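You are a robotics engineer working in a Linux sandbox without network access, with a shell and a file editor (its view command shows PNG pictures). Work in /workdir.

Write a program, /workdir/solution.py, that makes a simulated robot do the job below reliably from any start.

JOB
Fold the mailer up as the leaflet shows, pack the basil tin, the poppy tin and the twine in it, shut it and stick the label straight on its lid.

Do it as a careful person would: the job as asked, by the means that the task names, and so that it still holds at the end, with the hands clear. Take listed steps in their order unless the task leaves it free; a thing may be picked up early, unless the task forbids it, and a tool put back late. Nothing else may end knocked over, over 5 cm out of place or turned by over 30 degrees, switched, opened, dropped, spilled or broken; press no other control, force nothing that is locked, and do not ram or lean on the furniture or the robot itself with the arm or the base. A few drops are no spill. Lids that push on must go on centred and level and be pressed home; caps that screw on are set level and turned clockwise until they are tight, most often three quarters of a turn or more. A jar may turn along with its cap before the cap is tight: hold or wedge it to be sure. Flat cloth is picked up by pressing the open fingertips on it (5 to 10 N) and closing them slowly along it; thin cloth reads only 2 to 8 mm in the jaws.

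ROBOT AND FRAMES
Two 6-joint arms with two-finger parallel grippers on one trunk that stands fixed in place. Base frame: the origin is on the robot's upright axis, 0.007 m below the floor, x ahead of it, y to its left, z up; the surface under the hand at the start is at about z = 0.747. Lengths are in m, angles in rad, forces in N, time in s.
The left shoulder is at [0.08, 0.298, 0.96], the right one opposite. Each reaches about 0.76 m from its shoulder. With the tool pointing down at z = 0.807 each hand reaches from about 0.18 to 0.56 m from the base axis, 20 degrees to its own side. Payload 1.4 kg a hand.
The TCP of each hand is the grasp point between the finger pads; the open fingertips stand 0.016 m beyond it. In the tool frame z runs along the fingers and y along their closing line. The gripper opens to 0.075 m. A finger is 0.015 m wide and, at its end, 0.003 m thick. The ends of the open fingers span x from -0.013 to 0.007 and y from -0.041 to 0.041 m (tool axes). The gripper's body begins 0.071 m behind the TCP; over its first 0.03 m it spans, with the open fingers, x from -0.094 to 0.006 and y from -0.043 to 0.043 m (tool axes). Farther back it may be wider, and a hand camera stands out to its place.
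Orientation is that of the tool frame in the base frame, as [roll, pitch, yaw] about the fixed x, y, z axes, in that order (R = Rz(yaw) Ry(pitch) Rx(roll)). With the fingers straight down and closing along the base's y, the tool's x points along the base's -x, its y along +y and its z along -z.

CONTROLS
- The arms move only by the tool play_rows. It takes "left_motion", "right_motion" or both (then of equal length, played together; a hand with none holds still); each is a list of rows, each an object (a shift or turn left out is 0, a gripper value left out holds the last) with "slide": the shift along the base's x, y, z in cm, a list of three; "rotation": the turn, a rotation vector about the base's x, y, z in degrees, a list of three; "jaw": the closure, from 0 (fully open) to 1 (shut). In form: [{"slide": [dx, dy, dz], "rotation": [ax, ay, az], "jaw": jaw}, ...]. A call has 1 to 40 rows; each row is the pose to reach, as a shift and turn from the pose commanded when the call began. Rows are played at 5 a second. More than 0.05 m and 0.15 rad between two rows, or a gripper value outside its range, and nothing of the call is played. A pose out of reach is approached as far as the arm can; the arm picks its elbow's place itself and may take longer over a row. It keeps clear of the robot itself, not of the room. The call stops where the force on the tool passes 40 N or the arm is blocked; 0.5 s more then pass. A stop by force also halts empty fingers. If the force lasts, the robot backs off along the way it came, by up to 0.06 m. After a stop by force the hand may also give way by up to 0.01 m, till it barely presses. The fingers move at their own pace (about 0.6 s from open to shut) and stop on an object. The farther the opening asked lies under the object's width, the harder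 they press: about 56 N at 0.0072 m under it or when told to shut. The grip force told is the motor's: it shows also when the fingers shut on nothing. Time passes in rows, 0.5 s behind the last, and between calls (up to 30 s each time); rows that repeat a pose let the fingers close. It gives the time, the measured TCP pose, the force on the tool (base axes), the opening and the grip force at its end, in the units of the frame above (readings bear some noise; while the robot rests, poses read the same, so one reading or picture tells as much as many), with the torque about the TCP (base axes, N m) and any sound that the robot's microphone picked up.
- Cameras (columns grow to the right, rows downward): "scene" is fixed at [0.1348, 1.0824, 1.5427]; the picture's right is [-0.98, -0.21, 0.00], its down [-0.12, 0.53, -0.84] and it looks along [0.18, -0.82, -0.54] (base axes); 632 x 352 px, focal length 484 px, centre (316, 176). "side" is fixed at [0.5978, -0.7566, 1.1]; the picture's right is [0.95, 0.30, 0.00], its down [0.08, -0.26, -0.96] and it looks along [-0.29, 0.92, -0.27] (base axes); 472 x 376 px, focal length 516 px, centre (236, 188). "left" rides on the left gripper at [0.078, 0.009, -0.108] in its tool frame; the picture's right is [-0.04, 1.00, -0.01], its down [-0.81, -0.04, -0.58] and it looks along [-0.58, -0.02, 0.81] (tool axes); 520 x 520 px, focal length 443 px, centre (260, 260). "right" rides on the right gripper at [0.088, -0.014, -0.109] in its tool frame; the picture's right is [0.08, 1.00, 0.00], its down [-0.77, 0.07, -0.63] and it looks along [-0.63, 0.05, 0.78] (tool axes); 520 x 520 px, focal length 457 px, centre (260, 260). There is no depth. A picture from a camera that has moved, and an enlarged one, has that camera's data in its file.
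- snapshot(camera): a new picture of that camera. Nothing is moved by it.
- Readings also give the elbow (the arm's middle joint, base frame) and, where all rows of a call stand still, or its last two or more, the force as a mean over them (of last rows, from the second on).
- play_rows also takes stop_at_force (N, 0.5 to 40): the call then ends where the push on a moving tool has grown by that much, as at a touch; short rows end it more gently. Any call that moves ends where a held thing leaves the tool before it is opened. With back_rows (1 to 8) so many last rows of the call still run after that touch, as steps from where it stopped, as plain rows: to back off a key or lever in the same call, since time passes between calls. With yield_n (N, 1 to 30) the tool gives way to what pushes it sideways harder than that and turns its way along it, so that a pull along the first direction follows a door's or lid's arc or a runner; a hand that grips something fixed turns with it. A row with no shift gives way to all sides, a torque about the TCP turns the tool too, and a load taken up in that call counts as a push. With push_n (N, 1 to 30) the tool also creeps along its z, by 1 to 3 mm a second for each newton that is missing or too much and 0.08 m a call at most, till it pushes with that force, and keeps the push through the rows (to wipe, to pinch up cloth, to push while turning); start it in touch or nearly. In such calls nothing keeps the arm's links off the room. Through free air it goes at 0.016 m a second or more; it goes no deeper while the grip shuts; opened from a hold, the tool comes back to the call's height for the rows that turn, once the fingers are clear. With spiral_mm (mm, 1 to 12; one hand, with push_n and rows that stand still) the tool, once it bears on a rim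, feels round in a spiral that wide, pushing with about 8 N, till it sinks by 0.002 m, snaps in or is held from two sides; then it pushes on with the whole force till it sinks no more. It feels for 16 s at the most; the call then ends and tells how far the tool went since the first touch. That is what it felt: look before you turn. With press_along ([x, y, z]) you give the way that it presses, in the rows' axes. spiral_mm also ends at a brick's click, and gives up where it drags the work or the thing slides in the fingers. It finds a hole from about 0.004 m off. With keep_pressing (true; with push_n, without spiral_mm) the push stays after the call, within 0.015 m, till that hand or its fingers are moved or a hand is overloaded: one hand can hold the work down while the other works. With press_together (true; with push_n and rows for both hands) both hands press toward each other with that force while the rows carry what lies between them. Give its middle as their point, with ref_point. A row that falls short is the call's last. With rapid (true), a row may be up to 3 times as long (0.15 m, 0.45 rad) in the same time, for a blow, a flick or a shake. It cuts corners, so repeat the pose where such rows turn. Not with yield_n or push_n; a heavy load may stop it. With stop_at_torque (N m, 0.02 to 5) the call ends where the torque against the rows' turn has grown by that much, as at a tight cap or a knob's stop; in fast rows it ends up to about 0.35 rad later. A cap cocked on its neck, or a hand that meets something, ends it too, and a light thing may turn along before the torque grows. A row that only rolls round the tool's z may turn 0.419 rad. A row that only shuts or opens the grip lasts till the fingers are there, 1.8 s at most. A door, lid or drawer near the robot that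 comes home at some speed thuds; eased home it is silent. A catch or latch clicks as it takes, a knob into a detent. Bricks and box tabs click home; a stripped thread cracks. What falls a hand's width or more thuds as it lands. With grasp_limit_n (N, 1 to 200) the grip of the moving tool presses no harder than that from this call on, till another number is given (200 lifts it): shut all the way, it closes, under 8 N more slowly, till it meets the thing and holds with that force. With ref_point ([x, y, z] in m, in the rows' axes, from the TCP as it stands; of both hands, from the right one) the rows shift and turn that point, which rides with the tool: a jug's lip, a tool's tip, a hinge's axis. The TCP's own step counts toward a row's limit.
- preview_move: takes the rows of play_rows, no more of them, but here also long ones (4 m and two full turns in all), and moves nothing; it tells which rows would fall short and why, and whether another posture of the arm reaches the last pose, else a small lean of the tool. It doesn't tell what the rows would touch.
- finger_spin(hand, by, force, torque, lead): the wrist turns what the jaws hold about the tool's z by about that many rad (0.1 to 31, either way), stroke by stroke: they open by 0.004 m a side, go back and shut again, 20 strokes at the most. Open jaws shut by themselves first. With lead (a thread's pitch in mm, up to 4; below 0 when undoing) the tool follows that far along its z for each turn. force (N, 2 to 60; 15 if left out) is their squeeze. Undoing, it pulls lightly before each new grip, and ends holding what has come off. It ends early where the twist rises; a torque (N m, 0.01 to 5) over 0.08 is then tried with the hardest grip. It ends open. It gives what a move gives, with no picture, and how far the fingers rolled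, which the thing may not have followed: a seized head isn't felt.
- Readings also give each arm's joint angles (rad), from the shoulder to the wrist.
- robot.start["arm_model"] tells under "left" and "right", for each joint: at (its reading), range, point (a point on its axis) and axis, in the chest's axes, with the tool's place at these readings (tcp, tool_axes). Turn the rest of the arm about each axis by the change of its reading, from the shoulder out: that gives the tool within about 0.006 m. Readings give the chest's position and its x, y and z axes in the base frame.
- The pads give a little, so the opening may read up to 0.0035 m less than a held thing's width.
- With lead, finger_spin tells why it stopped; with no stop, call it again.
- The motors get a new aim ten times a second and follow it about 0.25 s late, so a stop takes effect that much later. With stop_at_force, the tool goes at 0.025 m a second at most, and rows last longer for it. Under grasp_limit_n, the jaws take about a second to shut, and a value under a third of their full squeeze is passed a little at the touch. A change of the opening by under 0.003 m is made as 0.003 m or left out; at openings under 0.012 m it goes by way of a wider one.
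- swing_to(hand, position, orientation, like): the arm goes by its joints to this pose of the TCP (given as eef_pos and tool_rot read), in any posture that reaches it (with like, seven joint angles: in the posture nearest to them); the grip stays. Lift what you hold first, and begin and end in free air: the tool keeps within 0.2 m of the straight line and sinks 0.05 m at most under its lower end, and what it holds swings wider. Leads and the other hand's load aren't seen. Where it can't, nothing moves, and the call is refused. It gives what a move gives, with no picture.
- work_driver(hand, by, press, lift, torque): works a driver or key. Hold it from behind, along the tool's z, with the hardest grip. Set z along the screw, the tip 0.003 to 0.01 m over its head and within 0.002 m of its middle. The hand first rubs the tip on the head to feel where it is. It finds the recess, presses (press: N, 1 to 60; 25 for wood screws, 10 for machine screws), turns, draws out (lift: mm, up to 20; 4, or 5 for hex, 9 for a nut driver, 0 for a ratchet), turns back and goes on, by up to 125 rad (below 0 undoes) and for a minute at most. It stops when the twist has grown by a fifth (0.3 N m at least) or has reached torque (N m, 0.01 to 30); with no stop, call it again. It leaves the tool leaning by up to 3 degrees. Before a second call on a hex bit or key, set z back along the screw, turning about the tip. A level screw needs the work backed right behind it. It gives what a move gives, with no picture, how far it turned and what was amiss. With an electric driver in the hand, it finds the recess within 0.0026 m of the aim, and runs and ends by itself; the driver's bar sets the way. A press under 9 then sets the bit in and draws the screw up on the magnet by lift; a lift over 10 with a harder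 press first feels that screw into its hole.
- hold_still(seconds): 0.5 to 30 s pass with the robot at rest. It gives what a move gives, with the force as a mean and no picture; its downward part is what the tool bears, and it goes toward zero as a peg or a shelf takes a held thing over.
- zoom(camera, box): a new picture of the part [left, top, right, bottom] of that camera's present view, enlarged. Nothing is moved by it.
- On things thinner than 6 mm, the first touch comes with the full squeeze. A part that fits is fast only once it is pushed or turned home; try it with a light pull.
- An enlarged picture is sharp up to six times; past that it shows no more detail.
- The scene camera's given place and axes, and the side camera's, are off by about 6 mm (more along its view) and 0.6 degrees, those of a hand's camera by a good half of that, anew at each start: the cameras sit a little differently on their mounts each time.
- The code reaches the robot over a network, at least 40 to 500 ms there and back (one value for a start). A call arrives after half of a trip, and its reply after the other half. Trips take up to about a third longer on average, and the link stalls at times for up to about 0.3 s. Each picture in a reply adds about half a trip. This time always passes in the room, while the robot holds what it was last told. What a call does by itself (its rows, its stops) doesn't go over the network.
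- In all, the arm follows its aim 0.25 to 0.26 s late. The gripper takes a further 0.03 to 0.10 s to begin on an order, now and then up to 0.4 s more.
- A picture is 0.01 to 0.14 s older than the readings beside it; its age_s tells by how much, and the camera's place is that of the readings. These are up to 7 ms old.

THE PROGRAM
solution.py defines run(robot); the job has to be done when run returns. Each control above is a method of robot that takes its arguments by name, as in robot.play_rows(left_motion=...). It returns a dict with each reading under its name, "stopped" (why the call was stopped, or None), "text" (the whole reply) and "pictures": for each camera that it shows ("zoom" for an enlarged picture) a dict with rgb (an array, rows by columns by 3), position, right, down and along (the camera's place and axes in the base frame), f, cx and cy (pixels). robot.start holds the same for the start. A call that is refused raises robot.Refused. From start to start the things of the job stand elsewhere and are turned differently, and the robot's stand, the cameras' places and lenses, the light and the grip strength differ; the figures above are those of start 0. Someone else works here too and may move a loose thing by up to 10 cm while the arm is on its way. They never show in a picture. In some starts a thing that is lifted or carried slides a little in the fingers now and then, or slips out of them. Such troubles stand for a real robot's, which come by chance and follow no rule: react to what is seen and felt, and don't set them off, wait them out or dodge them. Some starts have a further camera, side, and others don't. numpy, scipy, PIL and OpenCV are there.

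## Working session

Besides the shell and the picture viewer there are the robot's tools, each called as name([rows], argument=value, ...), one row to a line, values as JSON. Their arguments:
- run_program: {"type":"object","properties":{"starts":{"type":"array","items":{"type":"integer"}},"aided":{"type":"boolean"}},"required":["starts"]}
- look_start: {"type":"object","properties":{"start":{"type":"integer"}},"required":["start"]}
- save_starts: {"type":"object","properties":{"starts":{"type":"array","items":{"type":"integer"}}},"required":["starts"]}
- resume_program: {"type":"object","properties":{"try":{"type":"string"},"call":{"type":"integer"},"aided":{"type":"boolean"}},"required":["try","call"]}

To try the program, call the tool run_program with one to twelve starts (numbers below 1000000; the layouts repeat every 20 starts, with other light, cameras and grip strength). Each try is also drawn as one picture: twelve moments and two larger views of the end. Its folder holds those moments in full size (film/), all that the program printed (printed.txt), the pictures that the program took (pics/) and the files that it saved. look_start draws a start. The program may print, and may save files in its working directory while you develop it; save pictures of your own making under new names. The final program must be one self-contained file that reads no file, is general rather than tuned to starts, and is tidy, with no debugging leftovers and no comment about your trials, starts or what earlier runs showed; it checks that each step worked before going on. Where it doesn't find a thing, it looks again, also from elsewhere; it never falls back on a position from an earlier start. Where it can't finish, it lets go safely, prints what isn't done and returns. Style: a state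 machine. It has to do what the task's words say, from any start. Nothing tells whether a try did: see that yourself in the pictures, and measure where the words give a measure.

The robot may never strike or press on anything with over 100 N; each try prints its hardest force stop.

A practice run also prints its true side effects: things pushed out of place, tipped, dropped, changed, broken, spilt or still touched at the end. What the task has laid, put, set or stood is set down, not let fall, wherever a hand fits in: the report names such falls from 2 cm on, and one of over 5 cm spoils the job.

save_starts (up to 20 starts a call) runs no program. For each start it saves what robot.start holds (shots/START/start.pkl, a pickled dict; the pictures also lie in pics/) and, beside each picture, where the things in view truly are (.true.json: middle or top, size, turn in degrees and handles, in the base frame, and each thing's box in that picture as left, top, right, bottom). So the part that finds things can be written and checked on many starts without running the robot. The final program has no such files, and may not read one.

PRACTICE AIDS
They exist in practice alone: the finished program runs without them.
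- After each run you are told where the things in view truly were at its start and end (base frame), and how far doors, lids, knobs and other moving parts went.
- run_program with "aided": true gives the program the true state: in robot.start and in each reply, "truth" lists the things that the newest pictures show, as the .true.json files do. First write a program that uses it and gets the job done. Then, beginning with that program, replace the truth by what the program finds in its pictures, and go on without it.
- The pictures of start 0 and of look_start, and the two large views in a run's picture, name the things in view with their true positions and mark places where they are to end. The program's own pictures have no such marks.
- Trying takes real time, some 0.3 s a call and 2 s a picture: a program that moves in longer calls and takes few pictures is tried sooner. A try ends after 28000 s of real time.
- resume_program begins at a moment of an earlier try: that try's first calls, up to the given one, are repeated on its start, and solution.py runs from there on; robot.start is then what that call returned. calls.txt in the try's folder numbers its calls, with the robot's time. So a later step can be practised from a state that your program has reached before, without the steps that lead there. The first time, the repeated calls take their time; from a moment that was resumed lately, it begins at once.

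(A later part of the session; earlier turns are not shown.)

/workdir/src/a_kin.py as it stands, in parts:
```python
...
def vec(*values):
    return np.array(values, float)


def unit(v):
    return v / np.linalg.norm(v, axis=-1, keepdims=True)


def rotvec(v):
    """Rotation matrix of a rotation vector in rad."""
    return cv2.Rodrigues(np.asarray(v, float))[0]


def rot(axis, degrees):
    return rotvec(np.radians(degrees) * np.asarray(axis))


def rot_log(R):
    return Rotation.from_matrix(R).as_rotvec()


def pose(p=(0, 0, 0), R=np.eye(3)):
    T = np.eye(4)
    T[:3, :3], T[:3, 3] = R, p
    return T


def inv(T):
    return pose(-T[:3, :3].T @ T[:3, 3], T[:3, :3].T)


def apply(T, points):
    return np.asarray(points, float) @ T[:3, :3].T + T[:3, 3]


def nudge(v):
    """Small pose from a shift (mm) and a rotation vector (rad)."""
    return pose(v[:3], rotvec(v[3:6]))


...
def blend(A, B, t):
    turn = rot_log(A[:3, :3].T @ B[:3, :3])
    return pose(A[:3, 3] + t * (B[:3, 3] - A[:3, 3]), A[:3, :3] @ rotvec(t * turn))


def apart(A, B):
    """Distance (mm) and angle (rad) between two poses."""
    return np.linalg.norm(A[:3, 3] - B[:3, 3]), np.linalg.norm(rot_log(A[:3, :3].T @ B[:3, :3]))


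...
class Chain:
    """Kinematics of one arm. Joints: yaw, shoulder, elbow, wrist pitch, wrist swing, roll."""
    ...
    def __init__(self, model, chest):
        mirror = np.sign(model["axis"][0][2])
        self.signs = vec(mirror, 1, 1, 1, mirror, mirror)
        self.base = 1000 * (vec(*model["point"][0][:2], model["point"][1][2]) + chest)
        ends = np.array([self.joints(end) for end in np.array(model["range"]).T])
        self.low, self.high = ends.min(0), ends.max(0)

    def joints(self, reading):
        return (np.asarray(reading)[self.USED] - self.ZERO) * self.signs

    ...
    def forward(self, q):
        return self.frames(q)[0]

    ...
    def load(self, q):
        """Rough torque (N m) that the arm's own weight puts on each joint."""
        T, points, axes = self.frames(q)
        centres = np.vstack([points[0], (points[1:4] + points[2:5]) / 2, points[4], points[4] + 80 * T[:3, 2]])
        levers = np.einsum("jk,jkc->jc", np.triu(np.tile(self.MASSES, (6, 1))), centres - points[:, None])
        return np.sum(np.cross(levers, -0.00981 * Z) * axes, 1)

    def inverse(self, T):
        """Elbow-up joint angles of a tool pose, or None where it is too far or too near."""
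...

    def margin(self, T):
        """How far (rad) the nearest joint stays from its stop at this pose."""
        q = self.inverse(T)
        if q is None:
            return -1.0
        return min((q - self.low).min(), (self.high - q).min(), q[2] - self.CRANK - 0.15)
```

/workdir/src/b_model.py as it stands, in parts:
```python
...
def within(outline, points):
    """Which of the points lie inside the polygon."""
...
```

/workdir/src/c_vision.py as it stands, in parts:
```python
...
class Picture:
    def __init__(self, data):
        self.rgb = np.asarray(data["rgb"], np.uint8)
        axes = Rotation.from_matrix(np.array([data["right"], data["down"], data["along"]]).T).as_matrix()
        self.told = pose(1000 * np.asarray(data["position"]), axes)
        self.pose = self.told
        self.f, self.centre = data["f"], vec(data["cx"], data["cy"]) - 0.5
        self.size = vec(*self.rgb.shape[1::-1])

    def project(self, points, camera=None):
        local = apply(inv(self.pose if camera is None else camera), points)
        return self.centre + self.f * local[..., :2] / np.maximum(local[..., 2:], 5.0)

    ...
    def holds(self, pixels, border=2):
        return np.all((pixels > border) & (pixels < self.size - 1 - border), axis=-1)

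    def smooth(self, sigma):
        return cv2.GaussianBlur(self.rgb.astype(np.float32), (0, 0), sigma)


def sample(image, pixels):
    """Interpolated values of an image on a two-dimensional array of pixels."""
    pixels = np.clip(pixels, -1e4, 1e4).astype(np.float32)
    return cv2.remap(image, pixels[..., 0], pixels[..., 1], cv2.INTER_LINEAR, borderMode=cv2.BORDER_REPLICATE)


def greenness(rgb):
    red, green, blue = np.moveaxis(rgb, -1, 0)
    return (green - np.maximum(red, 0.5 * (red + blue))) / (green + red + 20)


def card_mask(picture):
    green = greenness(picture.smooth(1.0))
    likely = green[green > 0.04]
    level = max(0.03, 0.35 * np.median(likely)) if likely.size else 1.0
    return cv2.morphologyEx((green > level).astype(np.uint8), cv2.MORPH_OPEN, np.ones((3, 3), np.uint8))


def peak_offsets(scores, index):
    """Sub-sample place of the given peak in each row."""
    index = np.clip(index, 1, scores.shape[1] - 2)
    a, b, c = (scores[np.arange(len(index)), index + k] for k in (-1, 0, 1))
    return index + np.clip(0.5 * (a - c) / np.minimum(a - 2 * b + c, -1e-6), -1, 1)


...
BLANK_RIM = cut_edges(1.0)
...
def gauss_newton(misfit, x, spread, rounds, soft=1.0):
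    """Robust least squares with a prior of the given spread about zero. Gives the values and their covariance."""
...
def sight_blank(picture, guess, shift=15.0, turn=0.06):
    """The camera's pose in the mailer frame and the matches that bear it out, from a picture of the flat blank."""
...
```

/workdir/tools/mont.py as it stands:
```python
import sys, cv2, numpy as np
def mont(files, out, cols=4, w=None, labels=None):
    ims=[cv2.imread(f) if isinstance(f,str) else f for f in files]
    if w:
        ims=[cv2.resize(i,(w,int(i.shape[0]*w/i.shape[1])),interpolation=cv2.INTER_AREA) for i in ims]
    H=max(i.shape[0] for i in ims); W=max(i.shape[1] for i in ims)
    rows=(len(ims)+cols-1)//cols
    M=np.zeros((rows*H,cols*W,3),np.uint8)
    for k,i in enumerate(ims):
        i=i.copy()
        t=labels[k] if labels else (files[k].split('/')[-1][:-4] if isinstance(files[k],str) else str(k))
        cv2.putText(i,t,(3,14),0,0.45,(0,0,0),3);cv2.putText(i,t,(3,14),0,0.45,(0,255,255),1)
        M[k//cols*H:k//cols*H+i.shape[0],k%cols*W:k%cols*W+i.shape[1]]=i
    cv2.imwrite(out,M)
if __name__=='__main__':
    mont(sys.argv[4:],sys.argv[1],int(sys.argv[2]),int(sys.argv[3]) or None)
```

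```bash
cd /workdir && python3 - <<'EOF'
s=open('src/c_vision.py').read()
a=s.index('def greenness'); b=s.index('def peak_offsets')
s=s[:a]+'''def greenness(rgb):
    return np.log((rgb[..., 1] + 8) / (rgb[..., 0] + 8))


def card_mask(picture):
    green = greenness(picture.smooth(1.2)) > picture.card_green - 0.19
    return cv2.morphologyEx(green.astype(np.uint8), cv2.MORPH_OPEN, np.ones((3, 3), np.uint8))


'''+s[b:]
s=s.replace('''    def __init__(self, data):
''','''    def __init__(self, data, card_green=0.3):
        self.card_green = card_green
''')
s+='''def on_blank(points):
    return np.any([within(panel[3], points) for panel in PANELS.values()], axis=0)


def card_green_at(picture, mailer):
    """How green this camera shows the card, from where the flat blank is expected."""
    grid = np.stack(np.meshgrid(np.arange(-100, 260, 6.0), np.arange(-210, 210, 6.0), 0.0), -1).reshape(-1, 3)
    pixels = picture.project(apply(mailer, grid[on_blank(grid)]))
    pixels = pixels[picture.holds(pixels)]
    return np.percentile(sample(greenness(picture.smooth(1.5)), pixels[None]), 75) if len(pixels) else 0.3


def find_blank(picture, height):
    """Rough pose of the flat blank on the table, and how well it matches (0 to 1)."""
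    cell = 5.0
    ys, xs = np.meshgrid(np.arange(-800, 800, cell), np.arange(-150, 1100, cell))
    pixels = picture.project(np.stack([xs, ys, np.full_like(xs, height)], -1))
    green = sample(greenness(picture.smooth(1.0)), pixels)
    v, u = np.meshgrid(*[np.arange(-290, 291, cell)] * 2)
    best = (-1.0, None)
    for yaw in range(-48, 49, 3):
        shape = on_blank(np.stack([u, v, 0 * u], -1) @ rot(Z, yaw))
        around = cv2.dilate(shape.astype(np.uint8), np.ones((11, 11), np.uint8)).astype(bool)
        kernel = (shape / shape.sum() - (around & ~shape) / (around & ~shape).sum()).astype(np.float32)
        _, score, _, (column, row) = cv2.minMaxLoc(cv2.matchTemplate(green, kernel, cv2.TM_CCORR))
        if score > best[0]:
            best = (score, pose((xs[row, 0] + 290, ys[0, column] + 290, height), rot(Z, yaw)))
    return best[1], best[0]


def finger_edges(picture, mount, gap):
    """Points on the fingers' outer edges and ends (tip frame), the pixels where they show, and the normals there."""
    points, outward = [], []
    for s in (1, -1):
        for z in np.r_[-3:-26:-2, -31:-56:-3]:
            points.append((6.5, s * (gap / 2 + np.interp(-z, (0, 27.3, 69), (1.6, 6.45, 23.7))), z))
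            outward.append((0, s, 0.18 if z > -27 else 0.41))
        points += [(6.5, s * (gap / 2 + 0.6), 0)] * 3
        outward += [(0, 0, 1)] * 3
    points, outward = np.array(points), np.array(outward)
    at = picture.project(points, mount)
    along = picture.project(points + np.cross(X, outward), mount) - at
    normals = unit(along[:, ::-1] * (-1, 1))
    green = picture.smooth(0.8)[..., 1]
    shifts = np.stack(np.meshgrid(*[np.arange(-28, 29.0)] * 2), -1).reshape(-1, 1, 2)
    for finger in np.split(np.arange(len(at)), 2 if gap > 10 else 1):
        rise = np.log(sample(green, at[finger] + shifts + 2 * normals[finger]) + 8) - np.log(
            sample(green, at[finger] + shifts - 2 * normals[finger]) + 8)
        at[finger] += shifts[np.tanh(rise / 0.4).sum(1).argmax()]
    steps = np.arange(-4, 4.1, 0.5)
    rise = np.gradient(sample(green, at[:, None] + steps[:, None] * normals[:, None]), axis=1)
    found = at + normals * (steps[0] + 0.5 * peak_offsets(rise, rise.argmax(1)))[:, None]
    keep = (rise.max(1) > 2) & picture.holds(found, 6)
    return points[keep], found[keep], normals[keep]


'''
open('src/c_vision.py','w').write(s)
EOF
cat > src/d_arm.py <<'EOF'
# -------------------------------------------------------------------- arms

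OPEN = 75.0
TIP = pose(16 * Z)


class Trouble(Exception):
    """A step did not work."""


def pointing(fingers, camera):
    """Hand orientation from the way the fingers point and the side on which the camera stands out."""
    z = unit(np.asarray(fingers, float))
    y = unit(np.cross(z, camera))
    return np.array([np.cross(y, z), y, z]).T


class Arm:
    """One arm: what it was told, what it reads, and where its fingertips truly are."""

    # Errors of the readings: base pose, joint zeros, sag per torque, joint scale, camera mount, lens.
    BASE, ZERO, SAG, SCALE, MOUNT, LENS = (slice(6 * k, 6 * k + 6) for k in range(6))
    SPREAD = np.r_[15, 15, 15, 0.015, 0.015, 0.02, 0.01, 0.02, 0.02, 0.05, 0.03, 0.06,
                   1e-6, 0.001, 0.001, 0.01, 0.008, 1e-6, [0.005] * 6, 3, 3, 3, [0.005] * 3, 0.008, 0.004, 0.004]
    PLAY = vec(3.5, 2.0, 1.2, 1.1, 2.2, 1.3) / 1000
    MIDDLE = vec(0, 0.8, 1.5, 0.6, 0, 0)

    def __init__(self, side, start):
        self.side, self.sign = side, 1 if side == "left" else -1
        self.chain = Chain(start["arm_model"][side], np.array(start["chest position"]))
        self.errors = np.zeros(len(self.SPREAD))
        self.friction, self.bias = vec(6.5, 27, 16, 18, 17, 15) / 1000, vec(0, -4.5, -1.5, 0, 0, 0) / 1000
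        self.aim = self.read_pose(start)
        self.way, self.gap_aim = np.zeros(6), 1000 * start[side + "_finger_gap"]
        self.mount, self.sights, self.fingers = None, [], []
        self.update(start)
        self.goal = self.tip

    def read_pose(self, reply):
        turn = Rotation.from_euler("xyz", reply[self.side + "_tool_rot"]).as_matrix()
        return pose(1000 * np.array(reply[self.side + "_eef_pos"]), turn)

    def update(self, reply):
        self.read = self.read_pose(reply)
        self.q = self.chain.joints(reply[self.side + "_joint angles"])
        finer, aimed = self.chain.inverse(self.read), self.chain.inverse(self.aim)
        if finer is not None and np.abs(finer - self.q).max() < 0.01:
            self.q = finer
        self.lag = np.zeros(6) if aimed is None else aimed - self.q
        self.slack = np.clip((self.lag - self.bias) / self.friction, -1, 1)
        self.gap = 1000 * reply[self.side + "_finger_gap"]
        self.force = np.array(reply[self.side + "_ft_force"])

    def joint_errors(self, q, slack, errors):
        return (errors[self.ZERO] + errors[self.SAG] * self.chain.load(q) + errors[self.SCALE] * (q - self.MIDDLE)
                - self.PLAY * slack)

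    def tip_at(self, q, slack, errors):
        true = self.chain.forward(q + self.joint_errors(q, slack, errors))
        return self.base_error(errors) @ true @ TIP

    def base_error(self, errors):
        return pose(self.chain.base) @ nudge(errors[self.BASE]) @ pose(-self.chain.base)

    @property
    def tip(self):
        return self.tip_at(self.q, self.slack, self.errors)

    def joints_for(self, tip):
        """The readings at which the fingertips truly stand at this pose."""
        true = self.chain.inverse(inv(self.base_error(self.errors)) @ tip @ inv(TIP))
        if true is None:
            return None
        return true - self.joint_errors(true - self.errors[self.ZERO], 0, self.errors)

    def margin(self, tip):
        q = self.joints_for(tip)
        return -1.0 if q is None else self.chain.margin(q)

    def drag(self, q):
        """How far each moving joint trails its aim."""
        return self.friction + vec(0, 0.002 * (abs(self.chain.load(q)[1]) - 9), 0, 0, 0, 0)

    def lead(self, q):
        """The aim that brings the joints to q against their friction and play."""
        return q + self.way * (self.drag(q) + self.PLAY) + self.bias

    def place_camera(self, picture):
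        """Corrects a picture's pose and lens by what is known of this arm's errors."""
        self.mount = inv(self.read @ TIP) @ picture.told
        picture.pose = self.tip @ self.mount @ nudge(self.errors[self.MOUNT])
        self.lens = picture.f, picture.centre
        zoom, *shift = self.errors[self.LENS]
        picture.f, picture.centre = picture.f * (1 + zoom), picture.centre + picture.f * np.array(shift)

    def pixel_misfit(self, matches, camera, errors):
        points, pixels, normals = matches
        local, (zoom, *shift), (f, centre) = apply(inv(camera), points), errors[self.LENS], self.lens
        return np.sum((centre + f * ((1 + zoom) * local[:, :2] / local[:, 2:] + shift) - pixels) * normals, 1)

    def add_sight(self, matches, camera):
        """Keeps matches between known points and pixels, allowing for a little unmodelled error at each pose."""
        matches = [column[::len(column) // 100 + 1] for column in matches]
        r = self.pixel_misfit(matches, camera, self.errors)
        J = np.array([self.pixel_misfit(matches, camera @ nudge(v), self.errors) - r
                      for v in np.diag(np.repeat([0.5, 0.0015], 3))]).T
        noise = np.diag(0.7 ** 2 + 2 * r ** 2) + J @ J.T
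        self.sights.append((self.q, self.slack, matches, np.linalg.inv(np.linalg.cholesky(noise))))

    def calibrate(self):
        def misfit(errors):
            mount = self.mount @ nudge(errors[self.MOUNT])
            return np.concatenate(
                [self.pixel_misfit(matches, mount, errors) for matches in self.fingers]
                + [white @ self.pixel_misfit(matches, self.tip_at(q, slack, errors) @ mount, errors)
                   for q, slack, matches, white in self.sights])

        self.errors, _ = gauss_newton(misfit, self.errors, self.SPREAD, 2, 50)
        self.errors, _ = gauss_newton(misfit, self.errors, self.SPREAD, 1, 3)
        self.goal = self.tip


class Body:
    """Both arms and the cameras."""

    def __init__(self, robot):
        self.robot = robot
        self.left, self.right = self.arms = Arm("left", robot.start), Arm("right", robot.start)
        self.card_green = {"left": 0.3, "right": 0.3, "scene": 0.3}
        self.scene_error = np.eye(4)
        self.scene_view = Picture(robot.snapshot(camera="scene")["pictures"]["scene"])
        self.heard = ""

    def note(self, reply):
        for arm in self.arms:
            arm.update(reply)
        self.heard += str(reply.get("sound", ""))
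        self.reply = reply

    def play(self, aims, **options):
        """Plays lists of (joint aim, gap), one for each arm that moves, as rows."""
        rows = [{arm: (arm.aim, arm.gap_aim) for arm in aims}]
        for step in zip(*aims.values()):
            last = rows[-1]
            ends = {arm: (arm.chain.forward(np.clip(q, arm.chain.low + 0.01, arm.chain.high - 0.01)), gap)
                    for arm, (q, gap) in zip(aims, step)}
            parts = 1 + int(max(max(np.divide(apart(last[arm][0], ends[arm][0]), (49, 0.147))) for arm in aims))
            rows += [{arm: (blend(last[arm][0], end, (k + 1) / parts), gap) for arm, (end, gap) in ends.items()}
                     for k in range(parts)]
        for first in range(1, len(rows), 40):
            chunk = rows[first:first + 40]
            motions = {arm.side + "_motion": [
                {"slide": ((T[:3, 3] - arm.aim[:3, 3]) / 10).tolist(),
                 "rotation": np.degrees(rot_log(T[:3, :3] @ arm.aim[:3, :3].T)).tolist(),
                 "jaw": float(np.clip(1 - gap / OPEN, 0, 1))} for T, gap in (row[arm] for row in chunk)] for arm in aims}
            reply = self.robot.play_rows(**motions, **options)
            for arm in aims:
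                arm.aim, arm.gap_aim = chunk[-1][arm]
            if reply["stopped"]:
                for arm in aims:
                    arm.aim = arm.read_pose(reply)
            self.note(reply)
            if reply["stopped"]:
                for arm in aims:
                    arm.goal = arm.tip
                raise Trouble(f"a move was stopped: {reply['stopped']}")

    def move(self, paths, speed=60.0, **options):
        """Moves the fingertips of one or both arms in step through waypoints: poses, gaps or (pose, gap)."""
        aims = {arm: [] for arm in paths}
        last = {arm: (arm.goal, arm.gap_aim) for arm in paths}
        turned = {arm: arm.q - arm.PLAY * arm.slack for arm in paths}
        for step in zip(*paths.values()):
            ends = {arm: point if isinstance(point, tuple) else (point, last[arm][1]) if np.ndim(point)
                    else (last[arm][0], point) for arm, point in zip(paths, step)}
            pace = (speed / 5, min(0.13, speed / 600), max(speed, 60) / 3)
            count = 1 + int(max(max(np.divide((*apart(last[arm][0], T), abs(gap - last[arm][1])), pace))
                                for arm, (T, gap) in ends.items()))
            for arm, (T, gap) in ends.items():
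                for t in np.arange(1, count + 1) / count:
                    q = arm.joints_for(blend(last[arm][0], T, t))
                    if q is None or arm.chain.margin(q) < -0.12:
                        raise Trouble(f"the {arm.side} arm can't reach {T[:3, 3].round()} {q}")
                    moved = np.abs(q - turned[arm]) > 0.002
                    arm.way = np.where(moved, np.sign(q - turned[arm]), arm.way)
                    turned[arm] = np.where(moved, q, turned[arm])
                    aims[arm].append((arm.lead(q), last[arm][1] + t * (gap - last[arm][1])))
            last = ends
        for arm in paths:
            arm.goal = last[arm][0]
        self.play(aims, **options)

    def settle(self, *arms, tolerance=1.2, tries=3):
        """Takes out what friction left of the last move; for hands in free air."""
        for _ in range(tries):
            aims = {}
            for arm in arms:
                if apart(arm.tip, arm.goal)[0] > tolerance:
                    q = arm.joints_for(arm.goal)
                    short = q - (arm.q - arm.PLAY * arm.slack)
                    back = short * arm.way < -0.003
                    arm.way = np.where(back, -arm.way, arm.way)
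                    aims[arm] = [(np.where(back, arm.lead(q), arm.q + arm.lag + short), arm.gap_aim)] * 2
            if not aims:
                return
            self.play(aims)

    def look(self, arm):
        data = self.robot.snapshot(camera=arm.side)["pictures"][arm.side]
        picture = Picture(data, self.card_green[arm.side])
        arm.place_camera(picture)
        return picture

    def overview(self, points=None):
        """A picture from the scene camera, enlarged about the given points."""
        self.scene_view.pose = self.scene_view.told @ self.scene_error
        if points is None:
            data = self.robot.snapshot(camera="scene")["pictures"]["scene"]
        else:
            pixels = self.scene_view.project(points)
            low = np.clip(pixels.min(0) - 4, 0, self.scene_view.size - 30)
            high = np.clip(pixels.max(0) + 4, low + 30, self.scene_view.size)
            data = self.robot.zoom(camera="scene", box=[int(v) for v in (*low, *high)])["pictures"]["zoom"]
        picture = Picture(data, self.card_green["scene"])
        picture.pose = picture.told @ self.scene_error
        return picture


EOF
python3 - <<'EOF'
s=open('/workdir/src/a_kin.py').read()
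a=s.index('    def margin')
s=s[:a]+'''    def margin(self, q):
        """How far (rad) the nearest joint stays from its stop."""
        return min((q - self.low).min(), (self.high - q).min())


'''
s=s.replace("ends.min(0), ends.max(0)\n","ends.min(0), ends.max(0)\n        self.low[2] = self.CRANK + 0.15\n")
open('/workdir/src/a_kin.py','w').write(s)
EOF
cat > src/f_job.py <<'EOF'
# --------------------------------------------------------------------- job

class Job(Body):
    def rest_pose(self, arm):
        return pose((230, arm.sign * 430, 1000), pointing(-Z, (-1, -0.6 * arm.sign, 0)))

    def find_mailer(self):
        self.move({arm: [(self.rest_pose(arm), OPEN)] for arm in self.arms}, 200)
        self.mailer, score = find_blank(self.overview(), 742.0)
        picture = self.overview(apply(self.mailer, 1.15 * BLANK_RIM[0]))
        picture.card_green = self.card_green["scene"] = card_green_at(picture, self.mailer)
        camera, _, (points, pixels, normals), share = sight_blank(picture, inv(self.mailer) @ picture.pose, 30, 0.03)

        def level(v):
            return self.mailer @ pose(v[:3], rotvec(v[3] * Z))

        def misfit(v):
            return np.sum((picture.project(apply(level(v), points), picture.told @ nudge(v[4:])) - pixels) * normals, 1)

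        spread = np.r_[50, 50, 15, 0.2, [4] * 3, [0.007] * 3]
        v, _ = gauss_newton(misfit, np.zeros(10), spread, 3, 100)
        v, _ = gauss_newton(misfit, v, spread, 3)
        print('scene',score,share,len(points),v,np.median(abs(misfit(v))))
        self.mailer, self.scene_error = level(v), nudge(v[4:])

    def calibrate(self):
        # tip position in the mailer frame, the lean of the fingers (ahead, inward), the camera's bearing, gap
        views = [((60, 60, 190), 0, 0, 0, OPEN), ((40, 90, 120), 0, 0, 0, 0), ((30, 130, 80), 0, 45, -70, 0),
                 ((60, 130, 70), 10, 35, 40, OPEN), ((0, 120, 70), 0, 0, 60, 0), ((-40, 110, 60), 0, 0, -90, 0),
                 ((-40, 40, 70), 25, 20, -40, 0), ((130, 100, 80), 35, 10, -20, 0), ((150, 90, 90), 0, 15, -120, 0),
                 ((40, 110, 80), -25, 35, -120, 0)]
        for arm in self.arms:
            s = arm.sign
            for (x, y, z), ahead, inward, bearing, gap in views:
                fingers = (np.tan(np.radians(ahead)), -s * np.tan(np.radians(inward)), -1)
                tip = self.mailer @ pose((x, s * y, z), pointing(fingers, rot(Z, s * bearing) @ -X))
                if min(arm.margin(blend(arm.goal, tip, t)) for t in (0.25, 0.5, 0.75, 1)) < 0.03:
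                    print('skip',x,y,z)
                    continue
                self.move({arm: [(tip, gap), gap, gap, gap]}, 200)
                picture = self.look(arm)
                if not arm.sights:
                    picture.card_green = self.card_green[arm.side] = card_green_at(picture, self.mailer)
                if len(arm.fingers) < 4:
                    arm.fingers.append(finger_edges(picture, arm.mount @ nudge(arm.errors[arm.MOUNT]), gap))
                sight = sight_blank(picture, inv(self.mailer) @ picture.pose)
                before = arm.tip
                if sight and sight[3] > 0.5:
                    points, pixels, normals = sight[2]
                    arm.add_sight((apply(self.mailer, points), pixels, normals), self.mailer @ sight[0])
                    arm.calibrate()
                print(arm.side, 'reach', (before - tip)[:3, 3], 'change', (arm.tip - before)[:3, 3], 'left',
                      sight and ((self.mailer @ sight[0] @ inv(arm.mount @ nudge(arm.errors[arm.MOUNT])) - arm.tip)[:3, 3], round(sight[3], 2)))
            print(arm.errors / arm.SPREAD)
            self.move({arm: [pose(100 * Z) @ arm.goal, self.rest_pose(arm)]}, 200)


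EOF
cat > exp/dev.py <<'EOF'
import pickle, os, time
np.set_printoptions(precision=1,suppress=True,linewidth=200)
class Spy:
    """development wrapper: counts calls, keeps truth, saves states"""
    def __init__(s,robot): s.r=robot; s.start=robot.start; s.Refused=robot.Refused; s.n=0; s.truth=None; s.t=0
    def __getattr__(s,name):
        def f(**k):
            r=getattr(s.r,name)(**k); s.n+=1; s.t=r.get('time',s.t)
            if r.get('truth'): s.truth=r['truth']
            if name=='play_rows':
                extra=[l for l in r['text'].split('\n') if not l.startswith(('time','left_','right_','chest','left joints','right joints'))]
                if extra: print('  [%d]'%s.n,extra)
            return r
        return f
def save(job,tag):
    r=job.robot; job.robot=None
    pickle.dump((job.__dict__,r.n),open(f'state_{tag}.pkl','wb')); job.robot=r; print('SAVED',tag,'call',r.n,'t',r.t)
def restore(robot,path):
    d,n=pickle.load(open(path,'rb')); job=Job.__new__(Job); job.__dict__.update(d); job.robot=robot; robot.n=n; return job
import sys
for _c in (Arm,Chain,Picture)+((Mailer,) if 'Mailer' in globals() else ()):
    _c.__module__='__main__'; setattr(sys.modules['__main__'],_c.__name__,_c)
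def truth(job,tag=''):
    T=job.robot.truth or []; o=''
    for t in T:
        if t['name']=='mailer': o+=f"M{np.array(t['centre'])*1000} {t['yaw']+90:.0f} tilt {t['tilt']} | "
    o+=' '.join(sorted(''.join(w[0] for w in t['name'].split()[1:]).upper()+'=%.0f'%t['now'] for t in T if 'now' in t))
    print(tag,'[%d]'%job.robot.n,o)
def shot(job,tag='',box=(130,230,130),cam=None):
    M=job.mailer if isinstance(job.mailer,np.ndarray) else job.mailer.pose
    if cam is not None: job.look(cam)
    else: job.overview(apply(M,[(x*box[0],y*box[1],z*box[2]) for x in(-1,1) for y in(-1,1) for z in(0,1)]))
    truth(job,tag)
def peek(job,cam,P,w):
    if not hasattr(job,'_pk'): job._pk={}
    if cam not in job._pk: job._pk[cam]=Picture(job.robot.snapshot(camera=cam)['pictures'][cam])
    M=job.mailer if isinstance(job.mailer,np.ndarray) else job.mailer.pose
    p=job._pk[cam]; P=apply(M,P); u=p.project(P); h=w*p.f/np.linalg.norm(P-p.pose[:3,3])/2
    job.robot.zoom(camera=cam,box=[int(v) for v in (*np.clip(u-h,0,p.size-10),*np.clip(u+h,10,p.size))])
EOF
cat > exp/e2.py <<'EOF'
def run(robot):
    job=Job(Spy(robot)); job.find_mailer(); print(job.mailer[:3,3]); job.calibrate(); save(job,'cal')
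    rng=np.random.default_rng(1); log=[]
    for arm in job.arms:
        s=arm.sign; R=pointing(-Z,-X)
        for k in range(8):
            T=job.mailer@pose((rng.uniform(-40,40),s*rng.uniform(20,80),rng.uniform(20,60)),R)
            job.move({arm:[T]},200 if k==0 else 50); o=[(arm.tip-T)[:3,3]]
            for i in range(3): job.settle(arm,tries=1,tolerance=0.7); o.append((arm.tip-T)[:3,3])
            print(*o)
        job.move({arm:[job.mailer@pose((0,s*50,20),R)]})
        for z in (8,4,2,0,-2,-4,-8,-12,-4,0,4,8):
            job.move({arm:[job.mailer@pose((0,s*50,z),R)]},20); print(z,(inv(job.mailer)@arm.tip)[:3,3],arm.force,arm.lag*1000)
        job.move({arm:[pose(100*Z)@arm.goal,job.rest_pose(arm)]},200)
EOF
cat > mk <<'EOF'
#!/bin/bash
cd /workdir; cat src/*.py exp/dev.py exp/$1.py > solution.py; python3 -m py_compile solution.py; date
EOF
chmod +x mk; ./mk e2
```

```text
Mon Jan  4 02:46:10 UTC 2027
```

run_program(starts=[14], aided=true)

```text
start 14: the program ran to its end; ended at 172 s after 121 calls; force stops 0; side effects: none; picture: runs/007_start14/film.png
truly, at the start (base frame, m): mailer middle [0.384, 0.048, 0.733], turned -81.0 degrees; basil tin middle [0.427, 0.345, 0.74], turned -116.0 degrees; mailer inside top [0.388, 0.049, 0.734], turned -81.0 degrees; poppy tin middle [0.471, 0.236, 0.74], turned 139.0 degrees; twine middle [0.628, 0.292, 0.741], turned 84.0 degrees; label middle [0.534, -0.232, 0.806], turned -71.0 degrees; mailer right front ear middle [0.324, -0.086, 0.733], turned to -0.0 degrees (shut 90.0, open 0.0); mailer left inner wall middle [0.354, 0.238, 0.733], turned to 0.0 degrees (shut 90.0, open 0.0); mailer left wall top middle [0.358, 0.208, 0.733], turned to 0.0 degrees (shut 90.0, open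 0.0); mailer left outer wall middle [0.363, 0.177, 0.733], turned to -0.0 degrees (shut 90.0, open 0.0); mailer right outer wall middle [0.404, -0.081, 0.733], turned to -0.0 degrees (shut 90.0, open 0.0); mailer left front ear middle [0.285, 0.158, 0.733], turned to -0.0 degrees (shut 90.0, open 0.0); mailer front wall middle [0.303, 0.035, 0.733], turned to 0.0 degrees (shut 90.0, open 0.0); mailer right wall top middle [0.409, -0.112, 0.733], turned to 0.0 degrees (shut 90.0, open 0.0); mailer right inner wall middle [0.413, -0.142, 0.733], turned to 0.0 degrees (shut 90.0, open 0.0); mailer left back ear middle [0.444, 0.183, 0.733], turned to 0.0 degrees (shut 90.0, open 0.0)
truly, at the end (base frame, m): mailer middle [0.384, 0.048, 0.733], turned -81.0 degrees; basil tin middle [0.427, 0.345, 0.74], turned -116.0 degrees; mailer inside top [0.388, 0.049, 0.734], turned -81.0 degrees; poppy tin middle [0.471, 0.236, 0.74], turned 139.0 degrees; twine middle [0.628, 0.292, 0.741], turned 84.0 degrees; label middle [0.534, -0.232, 0.806], turned -71.0 degrees; mailer left inner wall middle [0.354, 0.238, 0.733], turned to -0.0 degrees (shut 90.0, open 0.0); mailer left wall top middle [0.358, 0.208, 0.733], turned to -0.0 degrees (shut 90.0, open 0.0); mailer left front ear middle [0.285, 0.158, 0.733], turned to 0.0 degrees (shut 90.0, open 0.0); mailer left outer wall middle [0.363, 0.177, 0.733], turned to 0.0 degrees (shut 90.0, open 0.0); mailer right inner wall middle [0.413, -0.142, 0.733], turned to -0.0 degrees (shut 90.0, open 0.0); mailer left back ear middle [0.444, 0.183, 0.733], turned to 0.0 degrees (shut 90.0, open 0.0); mailer right front ear middle [0.324, -0.086, 0.733], turned to 0.0 degrees (shut 90.0, open 0.0); mailer right wall top middle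 [0.409, -0.112, 0.733], turned to -0.0 degrees (shut 90.0, open 0.0)
truly, parts that move: mailer right front ear turns from 90 (shut) to 0 (open) degrees: -0 at the start, -0 to -0 on the way, 0 at the end; mailer left inner wall turns from 90 (shut) to 0 (open) degrees: 0 at the start, 0 to 0 on the way, -0 at the end; mailer left wall top turns from 90 (shut) to 0 (open) degrees: 0 at the start, 0 to 0 on the way, -0 at the end; mailer left outer wall turns from 90 (shut) to 0 (open) degrees: -0 at the start, -0 to -0 on the way, 0 at the end; mailer right outer wall turns from 90 (shut) to 0 (open) degrees: -0 at the start, -0 to -0 on the way, 0 at the end; mailer left front ear turns from 90 (shut) to 0 (open) degrees: -0 at the start, -0 to -0 on the way, 0 at the end; mailer front wall turns from 90 (shut) to 0 (open) degrees: 0 at the start, 0 to 0 on the way, 0 at the end; mailer right wall top turns from 90 (shut) to 0 (open) degrees: 0 at the start, 0 to 0 on the way, -0 at the end
2  0.5]
[ 0.3 -0.1  0.2] [ 0.3 -0.1  0.2] [ 0.3 -0.1  0.2] [ 0.3 -0.1  0.2]
[ 0.8 -1.   0.4] [-2.1  1.5  0.4] [-0.8  1.   0.4] [-0.7  0.6 -1.1]
8 [-1.2 50.2  7.4] [ 0.1 -1.   1.5] [  7.   21.3  16.1 -21.6  14.6  12.7]
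4 [-1.5 50.8  3.7] [-1.   0.1  1.5] [  7.5  24.1  12.7 -20.8 -17.3 -17.6]
2 [-1.5 50.8  3.5] [-0.4 -0.1  2.5] [  7.4  28.3  13.7 -26.  -17.3 -17.7]
0 [-1.5 50.8  3.3] [-1.   0.5  4. ] [  7.4  32.5  14.6 -31.2 -17.3 -17.7]
-2 [-1.7 50.6  3.1] [-0.3  0.3  5.2] [  8.1  37.1  15.  -36.2 -17.3 -17. ]
-4 [-1.7 50.5  3. ] [-0.5  0.1  5.1] [  8.3  41.5  16.2 -41.8 -17.3 -16.9]
-8 [-1.8 50.5  2.6] [-0.7  1.4  8.3] [  8.3  50.5  17.2 -51.8 -17.3 -16.8]
-12 [-1.9 50.7  2.2] [-1.   0.4 10.6] [  8.2  59.8  17.6 -61.5 -17.3 -16.9]
-4 [-1.7 51.8  3.6] [-1.7  0.3  0.3] [  6.6 -15.4 -17.1  -7.3 -15.5 -17.6]
0 [ 2.8 47.8  5.7] [-1.4  0.2 -0.6] [  6.3 -23.6  -8.2   7.5 -17.4 -15.3]
4 [-0.3 50.2  4.7] [ 2.6 -2.3 -1.3] [  6.6 -33.5  17.9  11.7 -16.9 -13.6]
8 [-1.5 50.9  6.1] [ 3.2 -0.8 -2. ] [  6.8 -38.2  13.   17.9 -17.1 -13.3]
[ 4.   8.1 -3.1] [-7.4 -5.4  3.9] [-3.8 -5.5 -9.8] [0.9 1.  2.4]
[-0.6 -1.8 -0.5] [0.8 2.1 0.6] [-1.7  0.3  0.2] [-0.1  1.7  3.7]
[-0.5 -0.4 -1.7] [-0.9 -0.6 -1.1] [-1.   0.2 -1.6] [ 0.6 -0.3  0.7]
[-1.2 -0.4 -0.5] [-1.   1.1 -0.4] [ 1.7 -4.1 -1.3] [ 1.2 -0.3 -1. ]
[-2.5 -0.9 -0.1] [ 0.1  0.  -0.3] [ 0.1  0.  -0.3] [ 0.1  0.  -0.3]
[-0.6  1.2  0.8] [-0.4  0.5  1. ] [-0.1 -0.5  1.2] [ 0.8 -0.3  1.1]
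[0.5 4.2 0.2] [-2.  -2.7 -0.4] [ 0.7  0.1 -1.8] [ 1.1 -1.6 -1.4]
[ 0.1 -0.7  1.3] [-0.1 -0.5 -2.6] [-0.1 -0.1 -0.4] [-0.1 -0.1 -0.4]
8 [ -0.4 -49.9   7.4] [ 0.6 -0.2  0.9] [  8.5  29.3  11.7 -15.8 -11.9  11.6]
4 [ -1.1 -51.1   3.3] [0.9 0.4 2. ] [  8.4  31.    7.9 -16.7  18.6 -18.1]
2 [ -0.3 -50.8   3.1] [-4.4 -3.   2.8] [  6.9  30.  -14.8 -25.2  14.6 -17.9]
0 [ -0.6 -51.    3.1] [ 1.4 -0.2  4.6] [  7.   35.8  14.1 -27.2 -19.3 -14.6]
-2 [ -0.7 -50.9   3. ] [ 1.3 -0.8  6.4] [  6.5  39.   15.7 -32.  -19.4 -13. ]
-4 [ -0.5 -50.8   2.9] [-0.4 -2.5  6.4] [  7.   42.5  16.7 -35.9 -18.4  17. ]
-8 [ -0.6 -50.8   2.8] [-1.5 -2.9  6. ] [  6.9  50.   18.  -44.7 -18.4  17. ]
-12 [ -0.7 -50.8   2.7] [ 0.3 -2.9  8.3] [  6.9  57.7  18.8 -53.3 -18.4  16.9]
-4 [  1.9 -49.6   4.5] [-0.3 -0.3 -0.5] [  7.7 -30.4   0.9  -5.9 -17.4  16.4]
0 [ -1.9 -50.7   2.8] [ 5.2  3.3 -1.4] [  8.3 -31.9  11.9   8.6 -11.4  16.6]
4 [ -2.3 -51.4   3.5] [ 1.3 -0.9 -2.1] [  8.2 -38.6 -21.2  12.5  19.9  12.4]
8 [  0.4 -51.2  10.4] [-0.7  0.5 -2.3] [  7.5 -30.4 -22.7  17.2  12.9 -15.6]
```

```bash
cd /workdir; R=$(ls -d runs/* | tail -1); head -48 $R/printed.txt
```

```text
scene 0.3338207006454468 0.8709677419354839 243 [  4.5 -21.2  -5.9  -0.   -0.   -0.3  -0.3   0.    0.   -0. ] 0.24785819661664413
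[377.7  39.8 736.1]
left reach [-3.8 -5.9  1.7] change [-6.6  0.5  7.6] left (array([ 0.3,  0.9, -1.5]), 0.86)
left reach [-1.1  1.6  0.4] change [-0.2 -1.2 -1.8] left (array([-1.,  0., -0.]), 0.75)
left reach [1.9 0.6 1.3] change [2.8 3.7 0.8] left (array([0.2, 0.3, 0.2]), 0.76)
left reach [-2.2 -1.6  0.3] change [-0.3 -0.6  0.2] left (array([-0.6, -0.6,  1.2]), 0.85)
left reach [ 0.3  0.8 -0.2] change [ 1.5 -1.1  0.7] left (array([-0.2, -1.7,  0.8]), 0.88)
left reach [-1.1  0.2  0.1] change [ 0.3  2.9 -1.8] left (array([-0.1,  0.7, -0.5]), 0.98)
left reach [0.2 0.2 0.3] change [-0.   0.  -0.5] left (array([ 0.1, -0.5, -0.6]), 0.72)
left reach [1.6 1.4 1.2] change [0. 0. 0.] left (array([-2.2, -1.5,  1.8]), 0.47)
left reach [-0.6  1.1 -0.2] change [ 0.4  0.3 -0.5] left (array([0.8, 1. , 0.7]), 0.85)
left reach [ 1.2 -0.4 -0.8] change [ 0.3  0.1 -0.2] left (array([-0.6,  1.3, -0.6]), 0.97)
[ 0.6 -0.3 -0.1 -0.2 -1.  -0.1 -0.   0.  -0.1  1.3 -0.1 -0.5  0.   0.8 -0.1  1.1  0.7  0.   1.   0.4  0.2 -0.6 -0.7 -0.1 -0.2 -0.4  3.2  1.1 -0.4 -0.2 -1.   0.4 -1. ]
skip 60 60 190
right reach [-5.6  8.7 -0.7] change [-4.2 -2.8  0.7] left (array([-1.4, -0.4,  0.4]), 0.73)
right reach [-1.  -0.4 -1.1] change [-2.3 -0.   3.5] left (array([ 0. ,  1.2, -0.4]), 0.95)
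right reach [1.3 1.3 0.9] change [-1.1 -2.2  0.7] left (array([-0.9,  0.2,  1.3]), 0.88)
right reach [-0.8 -0.2 -0.4] change [0.7 1.8 0.5] left (array([-1.5,  2.3,  1.4]), 0.96)
right reach [-0.8  0.3  1.1] change [-0.1 -0.2 -1.1] left (array([ 0. ,  0.3, -0.5]), 0.95)
right reach [ 0.1 -1.6 -0. ] change [-0.2  0.6  0.5] left (array([-0.5,  0.9, -0.5]), 0.76)
right reach [ 3.1 -5.5  1.1] change [-0.6  0.6 -0. ] left (array([-2.7,  1.1,  1.9]), 0.52)
skip 150 90 90
skip 40 110 80
[-1.8 -0.5  0.1  0.3 -1.4 -0.4 -0.2  0.7 -0.7 -1.3 -0.3 -1.6  0.   0.6 -0.2  1.1  0.6  0.   0.7  0.3 -0.2 -0.4 -0.7 -0.3  0.6 -0.3  1.5  1.7  0.2  1.2 -0.7 -0.4  0.3]
SAVED cal call 40 t 74.0
[-1.4 -0.1 -2.7] [-0.5 -0.6 -0.8] [ 0.6 -1.9  2.3] [-0.7  0.   0.8]
[1.4 0.1 0.2] [-2.2  0.3  0.8] [-2.3  0.1 -1.9] [-1.6  0.4 -1.7]
[-0.8  0.8  0.8] [-0.4  0.4  0.2] [-0.4  0.4  0.2] [-0.4  0.4  0.2]
[-1.1  0.5  0.9] [ 0.1 -0.3 -1. ] [ 0.  -0.2  0.2] [ 0.  -0.2  0.2]
[-0.7  1.2 -0.8] [1.  0.6 0.8] [-0.2  1.4 -1.5] [-0.   0.9 -0.5]
[ 0.5  0.7 -0.1] [-0.3 -0.2  0.5] [-0.3 -0.2  0.5] [-0.3 -0.2  0.5]
[ 0.3 -0.1  0.2] [ 0.3 -0.1  0.2] [ 0.3 -0.1  0.2] [ 0.3 -0.1  0.2]
[ 0.8 -1.   0.4] [-2.1  1.5  0.4] [-0.8  1.   0.4] [-0.7  0.6 -1.1]
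8 [-1.2 50.2  7.4] [ 0.1 -1.   1.5] [  7.   21.3  16.1 -21.6  14.6  12.7]
4 [-1.5 50.8  3.7] [-1.   0.1  1.5] [  7.5  24.1  12.7 -20.8 -17.3 -17.6]
2 [-1.5 50.8  3.5] [-0.4 -0.1  2.5] [  7.4  28.3  13.7 -26.  -17.3 -17.7]
0 [-1.5 50.8  3.3] [-1.   0.5  4. ] [  7.4  32.5  14.6 -31.2 -17.3 -17.7]
-2 [-1.7 50.6  3.1] [-0.3  0.3  5.2] [  8.1  37.1  15.  -36.2 -17.3 -17. ]
-4 [-1.7 50.5  3. ] [-0.5  0.1  5.1] [  8.3  41.5  16.2 -41.8 -17.3 -16.9]
-8 [-1.8 50.5  2.6] [-0.7  1.4  8.3] [  8.3  50.5  17.2 -51.8 -17.3 -16.8]
-12 [-1.9 50.7  2.2] [-1.   0.4 10.6] [  8.2  59.8  17.6 -61.5 -17.3 -16.9]
-4 [-1.7 51.8  3.6] [-1.7  0.3  0.3] [  6.6 -15.4 -17.1  -7.3 -15.5 -17.6]
0 [ 2.8 47.8  5.7] [-1.4  0.2 -0.6] [  6.3 -23.6  -8.2   7.5 -17.4 -15.3]
4 [-0.3 50.2  4.7] [ 2.6 -2.3 -1.3] [  6.6 -33.5  17.9  11.7 -16.9 -13.6]
8 [-1.5 50.9  6.1] [ 3.2 -0.8 -2. ] [  6.8 -38.2  13.   17.9 -17.1 -13.3]
[ 4.   8.1 -3.1] [-7.4 -5.4  3.9] [-3.8 -5.5 -9.8] [0.9 1.  2.4]
[-0.6 -1.8 -0.5] [0.8 2.1 0.6] [-1.7  0.3  0.2] [-0.1  1.7  3.7]
[-0.5 -0.4 -1.7] [-0.9 -0.6 -1.1] [-1.   0.2 -1.6] [ 0.6 -0.3  0.7]
```

```bash
cd /workdir && cat > exp/e3.py <<'EOF'
def run(robot):
    job=restore(Spy(robot),'/workdir/runs/007_start14/state_cal.pkl'); L,R=job.arms
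    M=job.mailer@pose(1.7*Z)
    def P(p,f,c): return M@pose(p,pointing(f,c))
    fl=(0,-0.5,-1); fr=(0.6,0.25,-1)
    job.move({L:[(P((10,60,120),fl,Y),0),P((10,60,20),fl,Y)],R:[(P((-118,-60,120),fr,-Y),0),P((-118,-60,20),fr,-Y)]},150)
    job.move({L:[P((10,60,-10),fl,Y)],R:[P((-118,-60,-2),fr,-Y)]},30)
    def st(tag):
        print(tag,(inv(M)@R.tip)[:3,3],R.force,end=' '); peek(job,'side',(-80,-60,20),160); truth(job)
    st('down')
    job.move({R:[P((-105,-60,0),fr,-Y)]},20); st('push')
    for a in (15,30,50):
        job.move({R:[P((-54-50*np.cos(np.radians(a)),-60,50*np.sin(np.radians(a))),fr,-Y)]},20); st(a)
    fr=(0.3,0.25,-1)
    for x in (-85,-56,-85,-35,-75,-15,-75):
        job.move({R:[P((x,-60,30),fr,-Y)]},40); st(x)
    job.robot.hold_still(seconds=20); st('wait')
EOF
./mk e3
```

```text
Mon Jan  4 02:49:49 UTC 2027
```

resume_program(try="007_start14", call=40, aided=true)

```text
start 14: the program ran to its end; ended at 122 s after 28 calls; force stops 0; side effects: post mailer is still touched; picture: runs/008_start14/film.png
truly, at the start (base frame, m): mailer middle [0.384, 0.048, 0.733], turned -81.0 degrees; basil tin middle [0.427, 0.345, 0.74], turned -116.0 degrees; mailer inside top [0.388, 0.049, 0.734], turned -81.0 degrees; poppy tin middle [0.471, 0.236, 0.74], turned 139.0 degrees; twine middle [0.628, 0.292, 0.741], turned 84.0 degrees; label middle [0.534, -0.232, 0.806], turned -71.0 degrees; mailer right front ear middle [0.324, -0.086, 0.733], turned to -0.0 degrees (shut 90.0, open 0.0); mailer left inner wall middle [0.354, 0.238, 0.733], turned to 0.0 degrees (shut 90.0, open 0.0); mailer left wall top middle [0.358, 0.208, 0.733], turned to 0.0 degrees (shut 90.0, open 0.0); mailer left outer wall middle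 [0.363, 0.177, 0.733], turned to -0.0 degrees (shut 90.0, open 0.0); mailer right outer wall middle [0.404, -0.081, 0.733], turned to -0.0 degrees (shut 90.0, open 0.0); mailer left front ear middle [0.285, 0.158, 0.733], turned to -0.0 degrees (shut 90.0, open 0.0); mailer front wall middle [0.303, 0.035, 0.733], turned to 0.0 degrees (shut 90.0, open 0.0); mailer right wall top middle [0.409, -0.112, 0.733], turned to 0.0 degrees (shut 90.0, open 0.0); mailer right inner wall middle [0.413, -0.142, 0.733], turned to 0.0 degrees (shut 90.0, open 0.0); mailer left back ear middle [0.444, 0.183, 0.733], turned to 0.0 degrees (shut 90.0, open 0.0)
truly, at the end (base frame, m): mailer middle [0.385, 0.047, 0.733], turned -81.0 degrees; basil tin middle [0.427, 0.345, 0.74], turned -116.0 degrees; mailer inside top [0.389, 0.048, 0.734], turned -81.0 degrees; poppy tin middle [0.471, 0.236, 0.74], turned 139.0 degrees; twine middle [0.628, 0.292, 0.741], turned 84.0 degrees; label middle [0.534, -0.232, 0.806], turned -71.0 degrees; mailer left outer wall middle [0.364, 0.176, 0.733], turned to 0.0 degrees (shut 90.0, open 0.0); mailer right front ear middle [0.325, -0.088, 0.733], turned to 0.0 degrees (shut 90.0, open 0.0); mailer front wall middle [0.305, 0.034, 0.733], turned to 0.0 degrees (shut 90.0, open 0.0); mailer left back ear middle [0.444, 0.182, 0.733], turned to 0.0 degrees (shut 90.0, open 0.0); mailer left wall top middle [0.359, 0.207, 0.733], turned to -0.0 degrees (shut 90.0, open 0.0); mailer back wall middle [0.465, 0.06, 0.733], turned to 0.0 degrees (shut 90.0, open 0.0); mailer left front ear middle [0.286, 0.156, 0.733], turned to 0.0 degrees (shut 90.0, open 0.0); mailer right outer wall middle [0.406, -0.082, 0.733], turned to 0.0 degrees (shut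 90.0, open 0.0); mailer left inner wall middle [0.354, 0.237, 0.733], turned to -0.0 degrees (shut 90.0, open 0.0); mailer right wall top middle [0.411, -0.113, 0.733], turned to -0.0 degrees (shut 90.0, open 0.0)
truly, parts that move: mailer right front ear turns from 90 (shut) to 0 (open) degrees: -0 at the start, -0 to -0 on the way, 0 at the end; mailer left inner wall turns from 90 (shut) to 0 (open) degrees: 0 at the start, 0 to 0 on the way, -0 at the end; mailer left wall top turns from 90 (shut) to 0 (open) degrees: 0 at the start, 0 to 0 on the way, -0 at the end; mailer left outer wall turns from 90 (shut) to 0 (open) degrees: -0 at the start, -0 to -0 on the way, 0 at the end; mailer right outer wall turns from 90 (shut) to 0 (open) degrees: -0 at the start, -0 to -0 on the way, 0 at the end; mailer left front ear turns from 90 (shut) to 0 (open) degrees: -0 at the start, -0 to -0 on the way, 0 at the end; mailer front wall turns from 90 (shut) to 0 (open) degrees: 0 at the start, 0 to 0 on the way, 0 at the end; mailer right wall top turns from 90 (shut) to 0 (open) degrees: 0 at the start, 0 to 0 on the way, -0 at the end
down [-119.9  -64.3   -0.2] [-1.1 -1.5  6.4]  [44] M[384.  48. 733.] 9 tilt 0 | BW=0 FW=0 LBE=0 LFE=0 LIW=-0 LOW=0 LWT=-0 RFE=0 ROW=0 RWT=0
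push [-119.2  -63.4   -1.1] [-11.6  -3.7  16.2]  [46] M[384.  48. 733.] 9 tilt 0 | BW=0 FW=0 LBE=0 LFE=0 LIW=-0 LOW=0 LWT=-0 RFE=0 ROW=0 RWT=0
15 [-101.4  -56.8   15.2] [-0.4 -0.2 -1.9]  [48] M[385.  48. 733.] 9 tilt 0 | BW=-0 FW=0 LBE=0 LFE=0 LIW=-0 LOW=0 LWT=-0 RFE=0 ROW=0 RWT=0
30 [-96.7 -57.   26.4] [-0.5  0.2 -3. ]  [50] M[385.  47. 733.] 9 tilt 0 | BW=-0 FW=0 LBE=0 LFE=0 LIW=-0 LOW=0 LWT=-0 RFE=0 ROW=0 RWT=0
50 [-86.5 -58.3  38.4] [-0.8  0.2 -2.4]  [52] M[385.  47. 733.] 9 tilt 0 | BW=-0 FW=0 LBE=0 LFE=0 LIW=-0 LOW=0 LWT=-0 RFE=0 ROW=0 RWT=0
-85 [-80.7 -57.8  32.3] [-2.4 -1.4  1.7]  [54] M[385.  47. 733.] 9 tilt 0 | BW=0 FW=0 LBE=0 LFE=0 LIW=-0 LOW=0 LWT=-0 RFE=0 ROW=0 RWT=0
-56 [-57.2 -58.8  30.2] [-2.3 -1.9 -0.1]  [56] M[385.  47. 733.] 9 tilt 0 | BW=0 FW=0 LBE=0 LFE=0 LIW=-0 LOW=0 LWT=-0 RFE=0 ROW=0 RWT=0
-85 [-85.7 -61.3  29.3] [ 2.4  1.8 -1.1]  [58] M[385.  47. 733.] 9 tilt 0 | BW=0 FW=0 LBE=0 LFE=0 LIW=-0 LOW=0 LWT=-0 RFE=0 ROW=0 RWT=0
-35 [-34.5 -58.5  30.9] [-2.9 -1.6  1.1]  [60] M[385.  47. 733.] 9 tilt 0 | BW=0 FW=0 LBE=0 LFE=0 LIW=-0 LOW=0 LWT=-0 RFE=0 ROW=0 RWT=0
-75 [-75.5 -60.9  29.9] [ 1.8  1.4 -1.2]  [62] M[385.  47. 733.] 9 tilt 0 | BW=0 FW=0 LBE=0 LFE=0 LIW=-0 LOW=0 LWT=-0 RFE=0 ROW=0 RWT=0
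-15 [-16.  -58.6  29.7] [-3.9 -1.1  0.8]  [64] M[385.  47. 733.] 9 tilt 0 | BW=0 FW=0 LBE=0 LFE=0 LOW=0 LWT=-0 RBE=0 RFE=0 ROW=0 RWT=0
-75 [-76.2 -61.9  29.4] [ 3.2  1.7 -1.6]  [66] M[385.  47. 733.] 9 tilt 0 | BW=0 FW=0 LBE=0 LFE=0 LIW=-0 LOW=0 LWT=-0 RFE=0 ROW=0 RWT=0
wait [-76.2 -61.9  29.4] [ 3.2  1.7 -1.6]  [68] M[385.  47. 733.] 9 tilt 0 | BW=0 FW=0 LBE=0 LFE=0 LIW=-0 LOW=0 LWT=-0 RFE=0 ROW=0 RWT=-0
```

```bash
cd /workdir && cat > last <<'EOF'
#!/bin/bash
# last COLS WIDTH [pattern] [run]: montage of a run's pictures
cd /workdir; R=${4:-$(ls -d runs/* | tail -1)}; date; echo $R
python3 tools/mont.py v/a.png $1 $2 $(ls $R/pics/*.png | grep -v /000_ | grep -E "${3:-zoom}")
EOF
chmod +x last; ./last 4 400
```

```text
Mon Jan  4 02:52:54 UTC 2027
runs/008_start14
```

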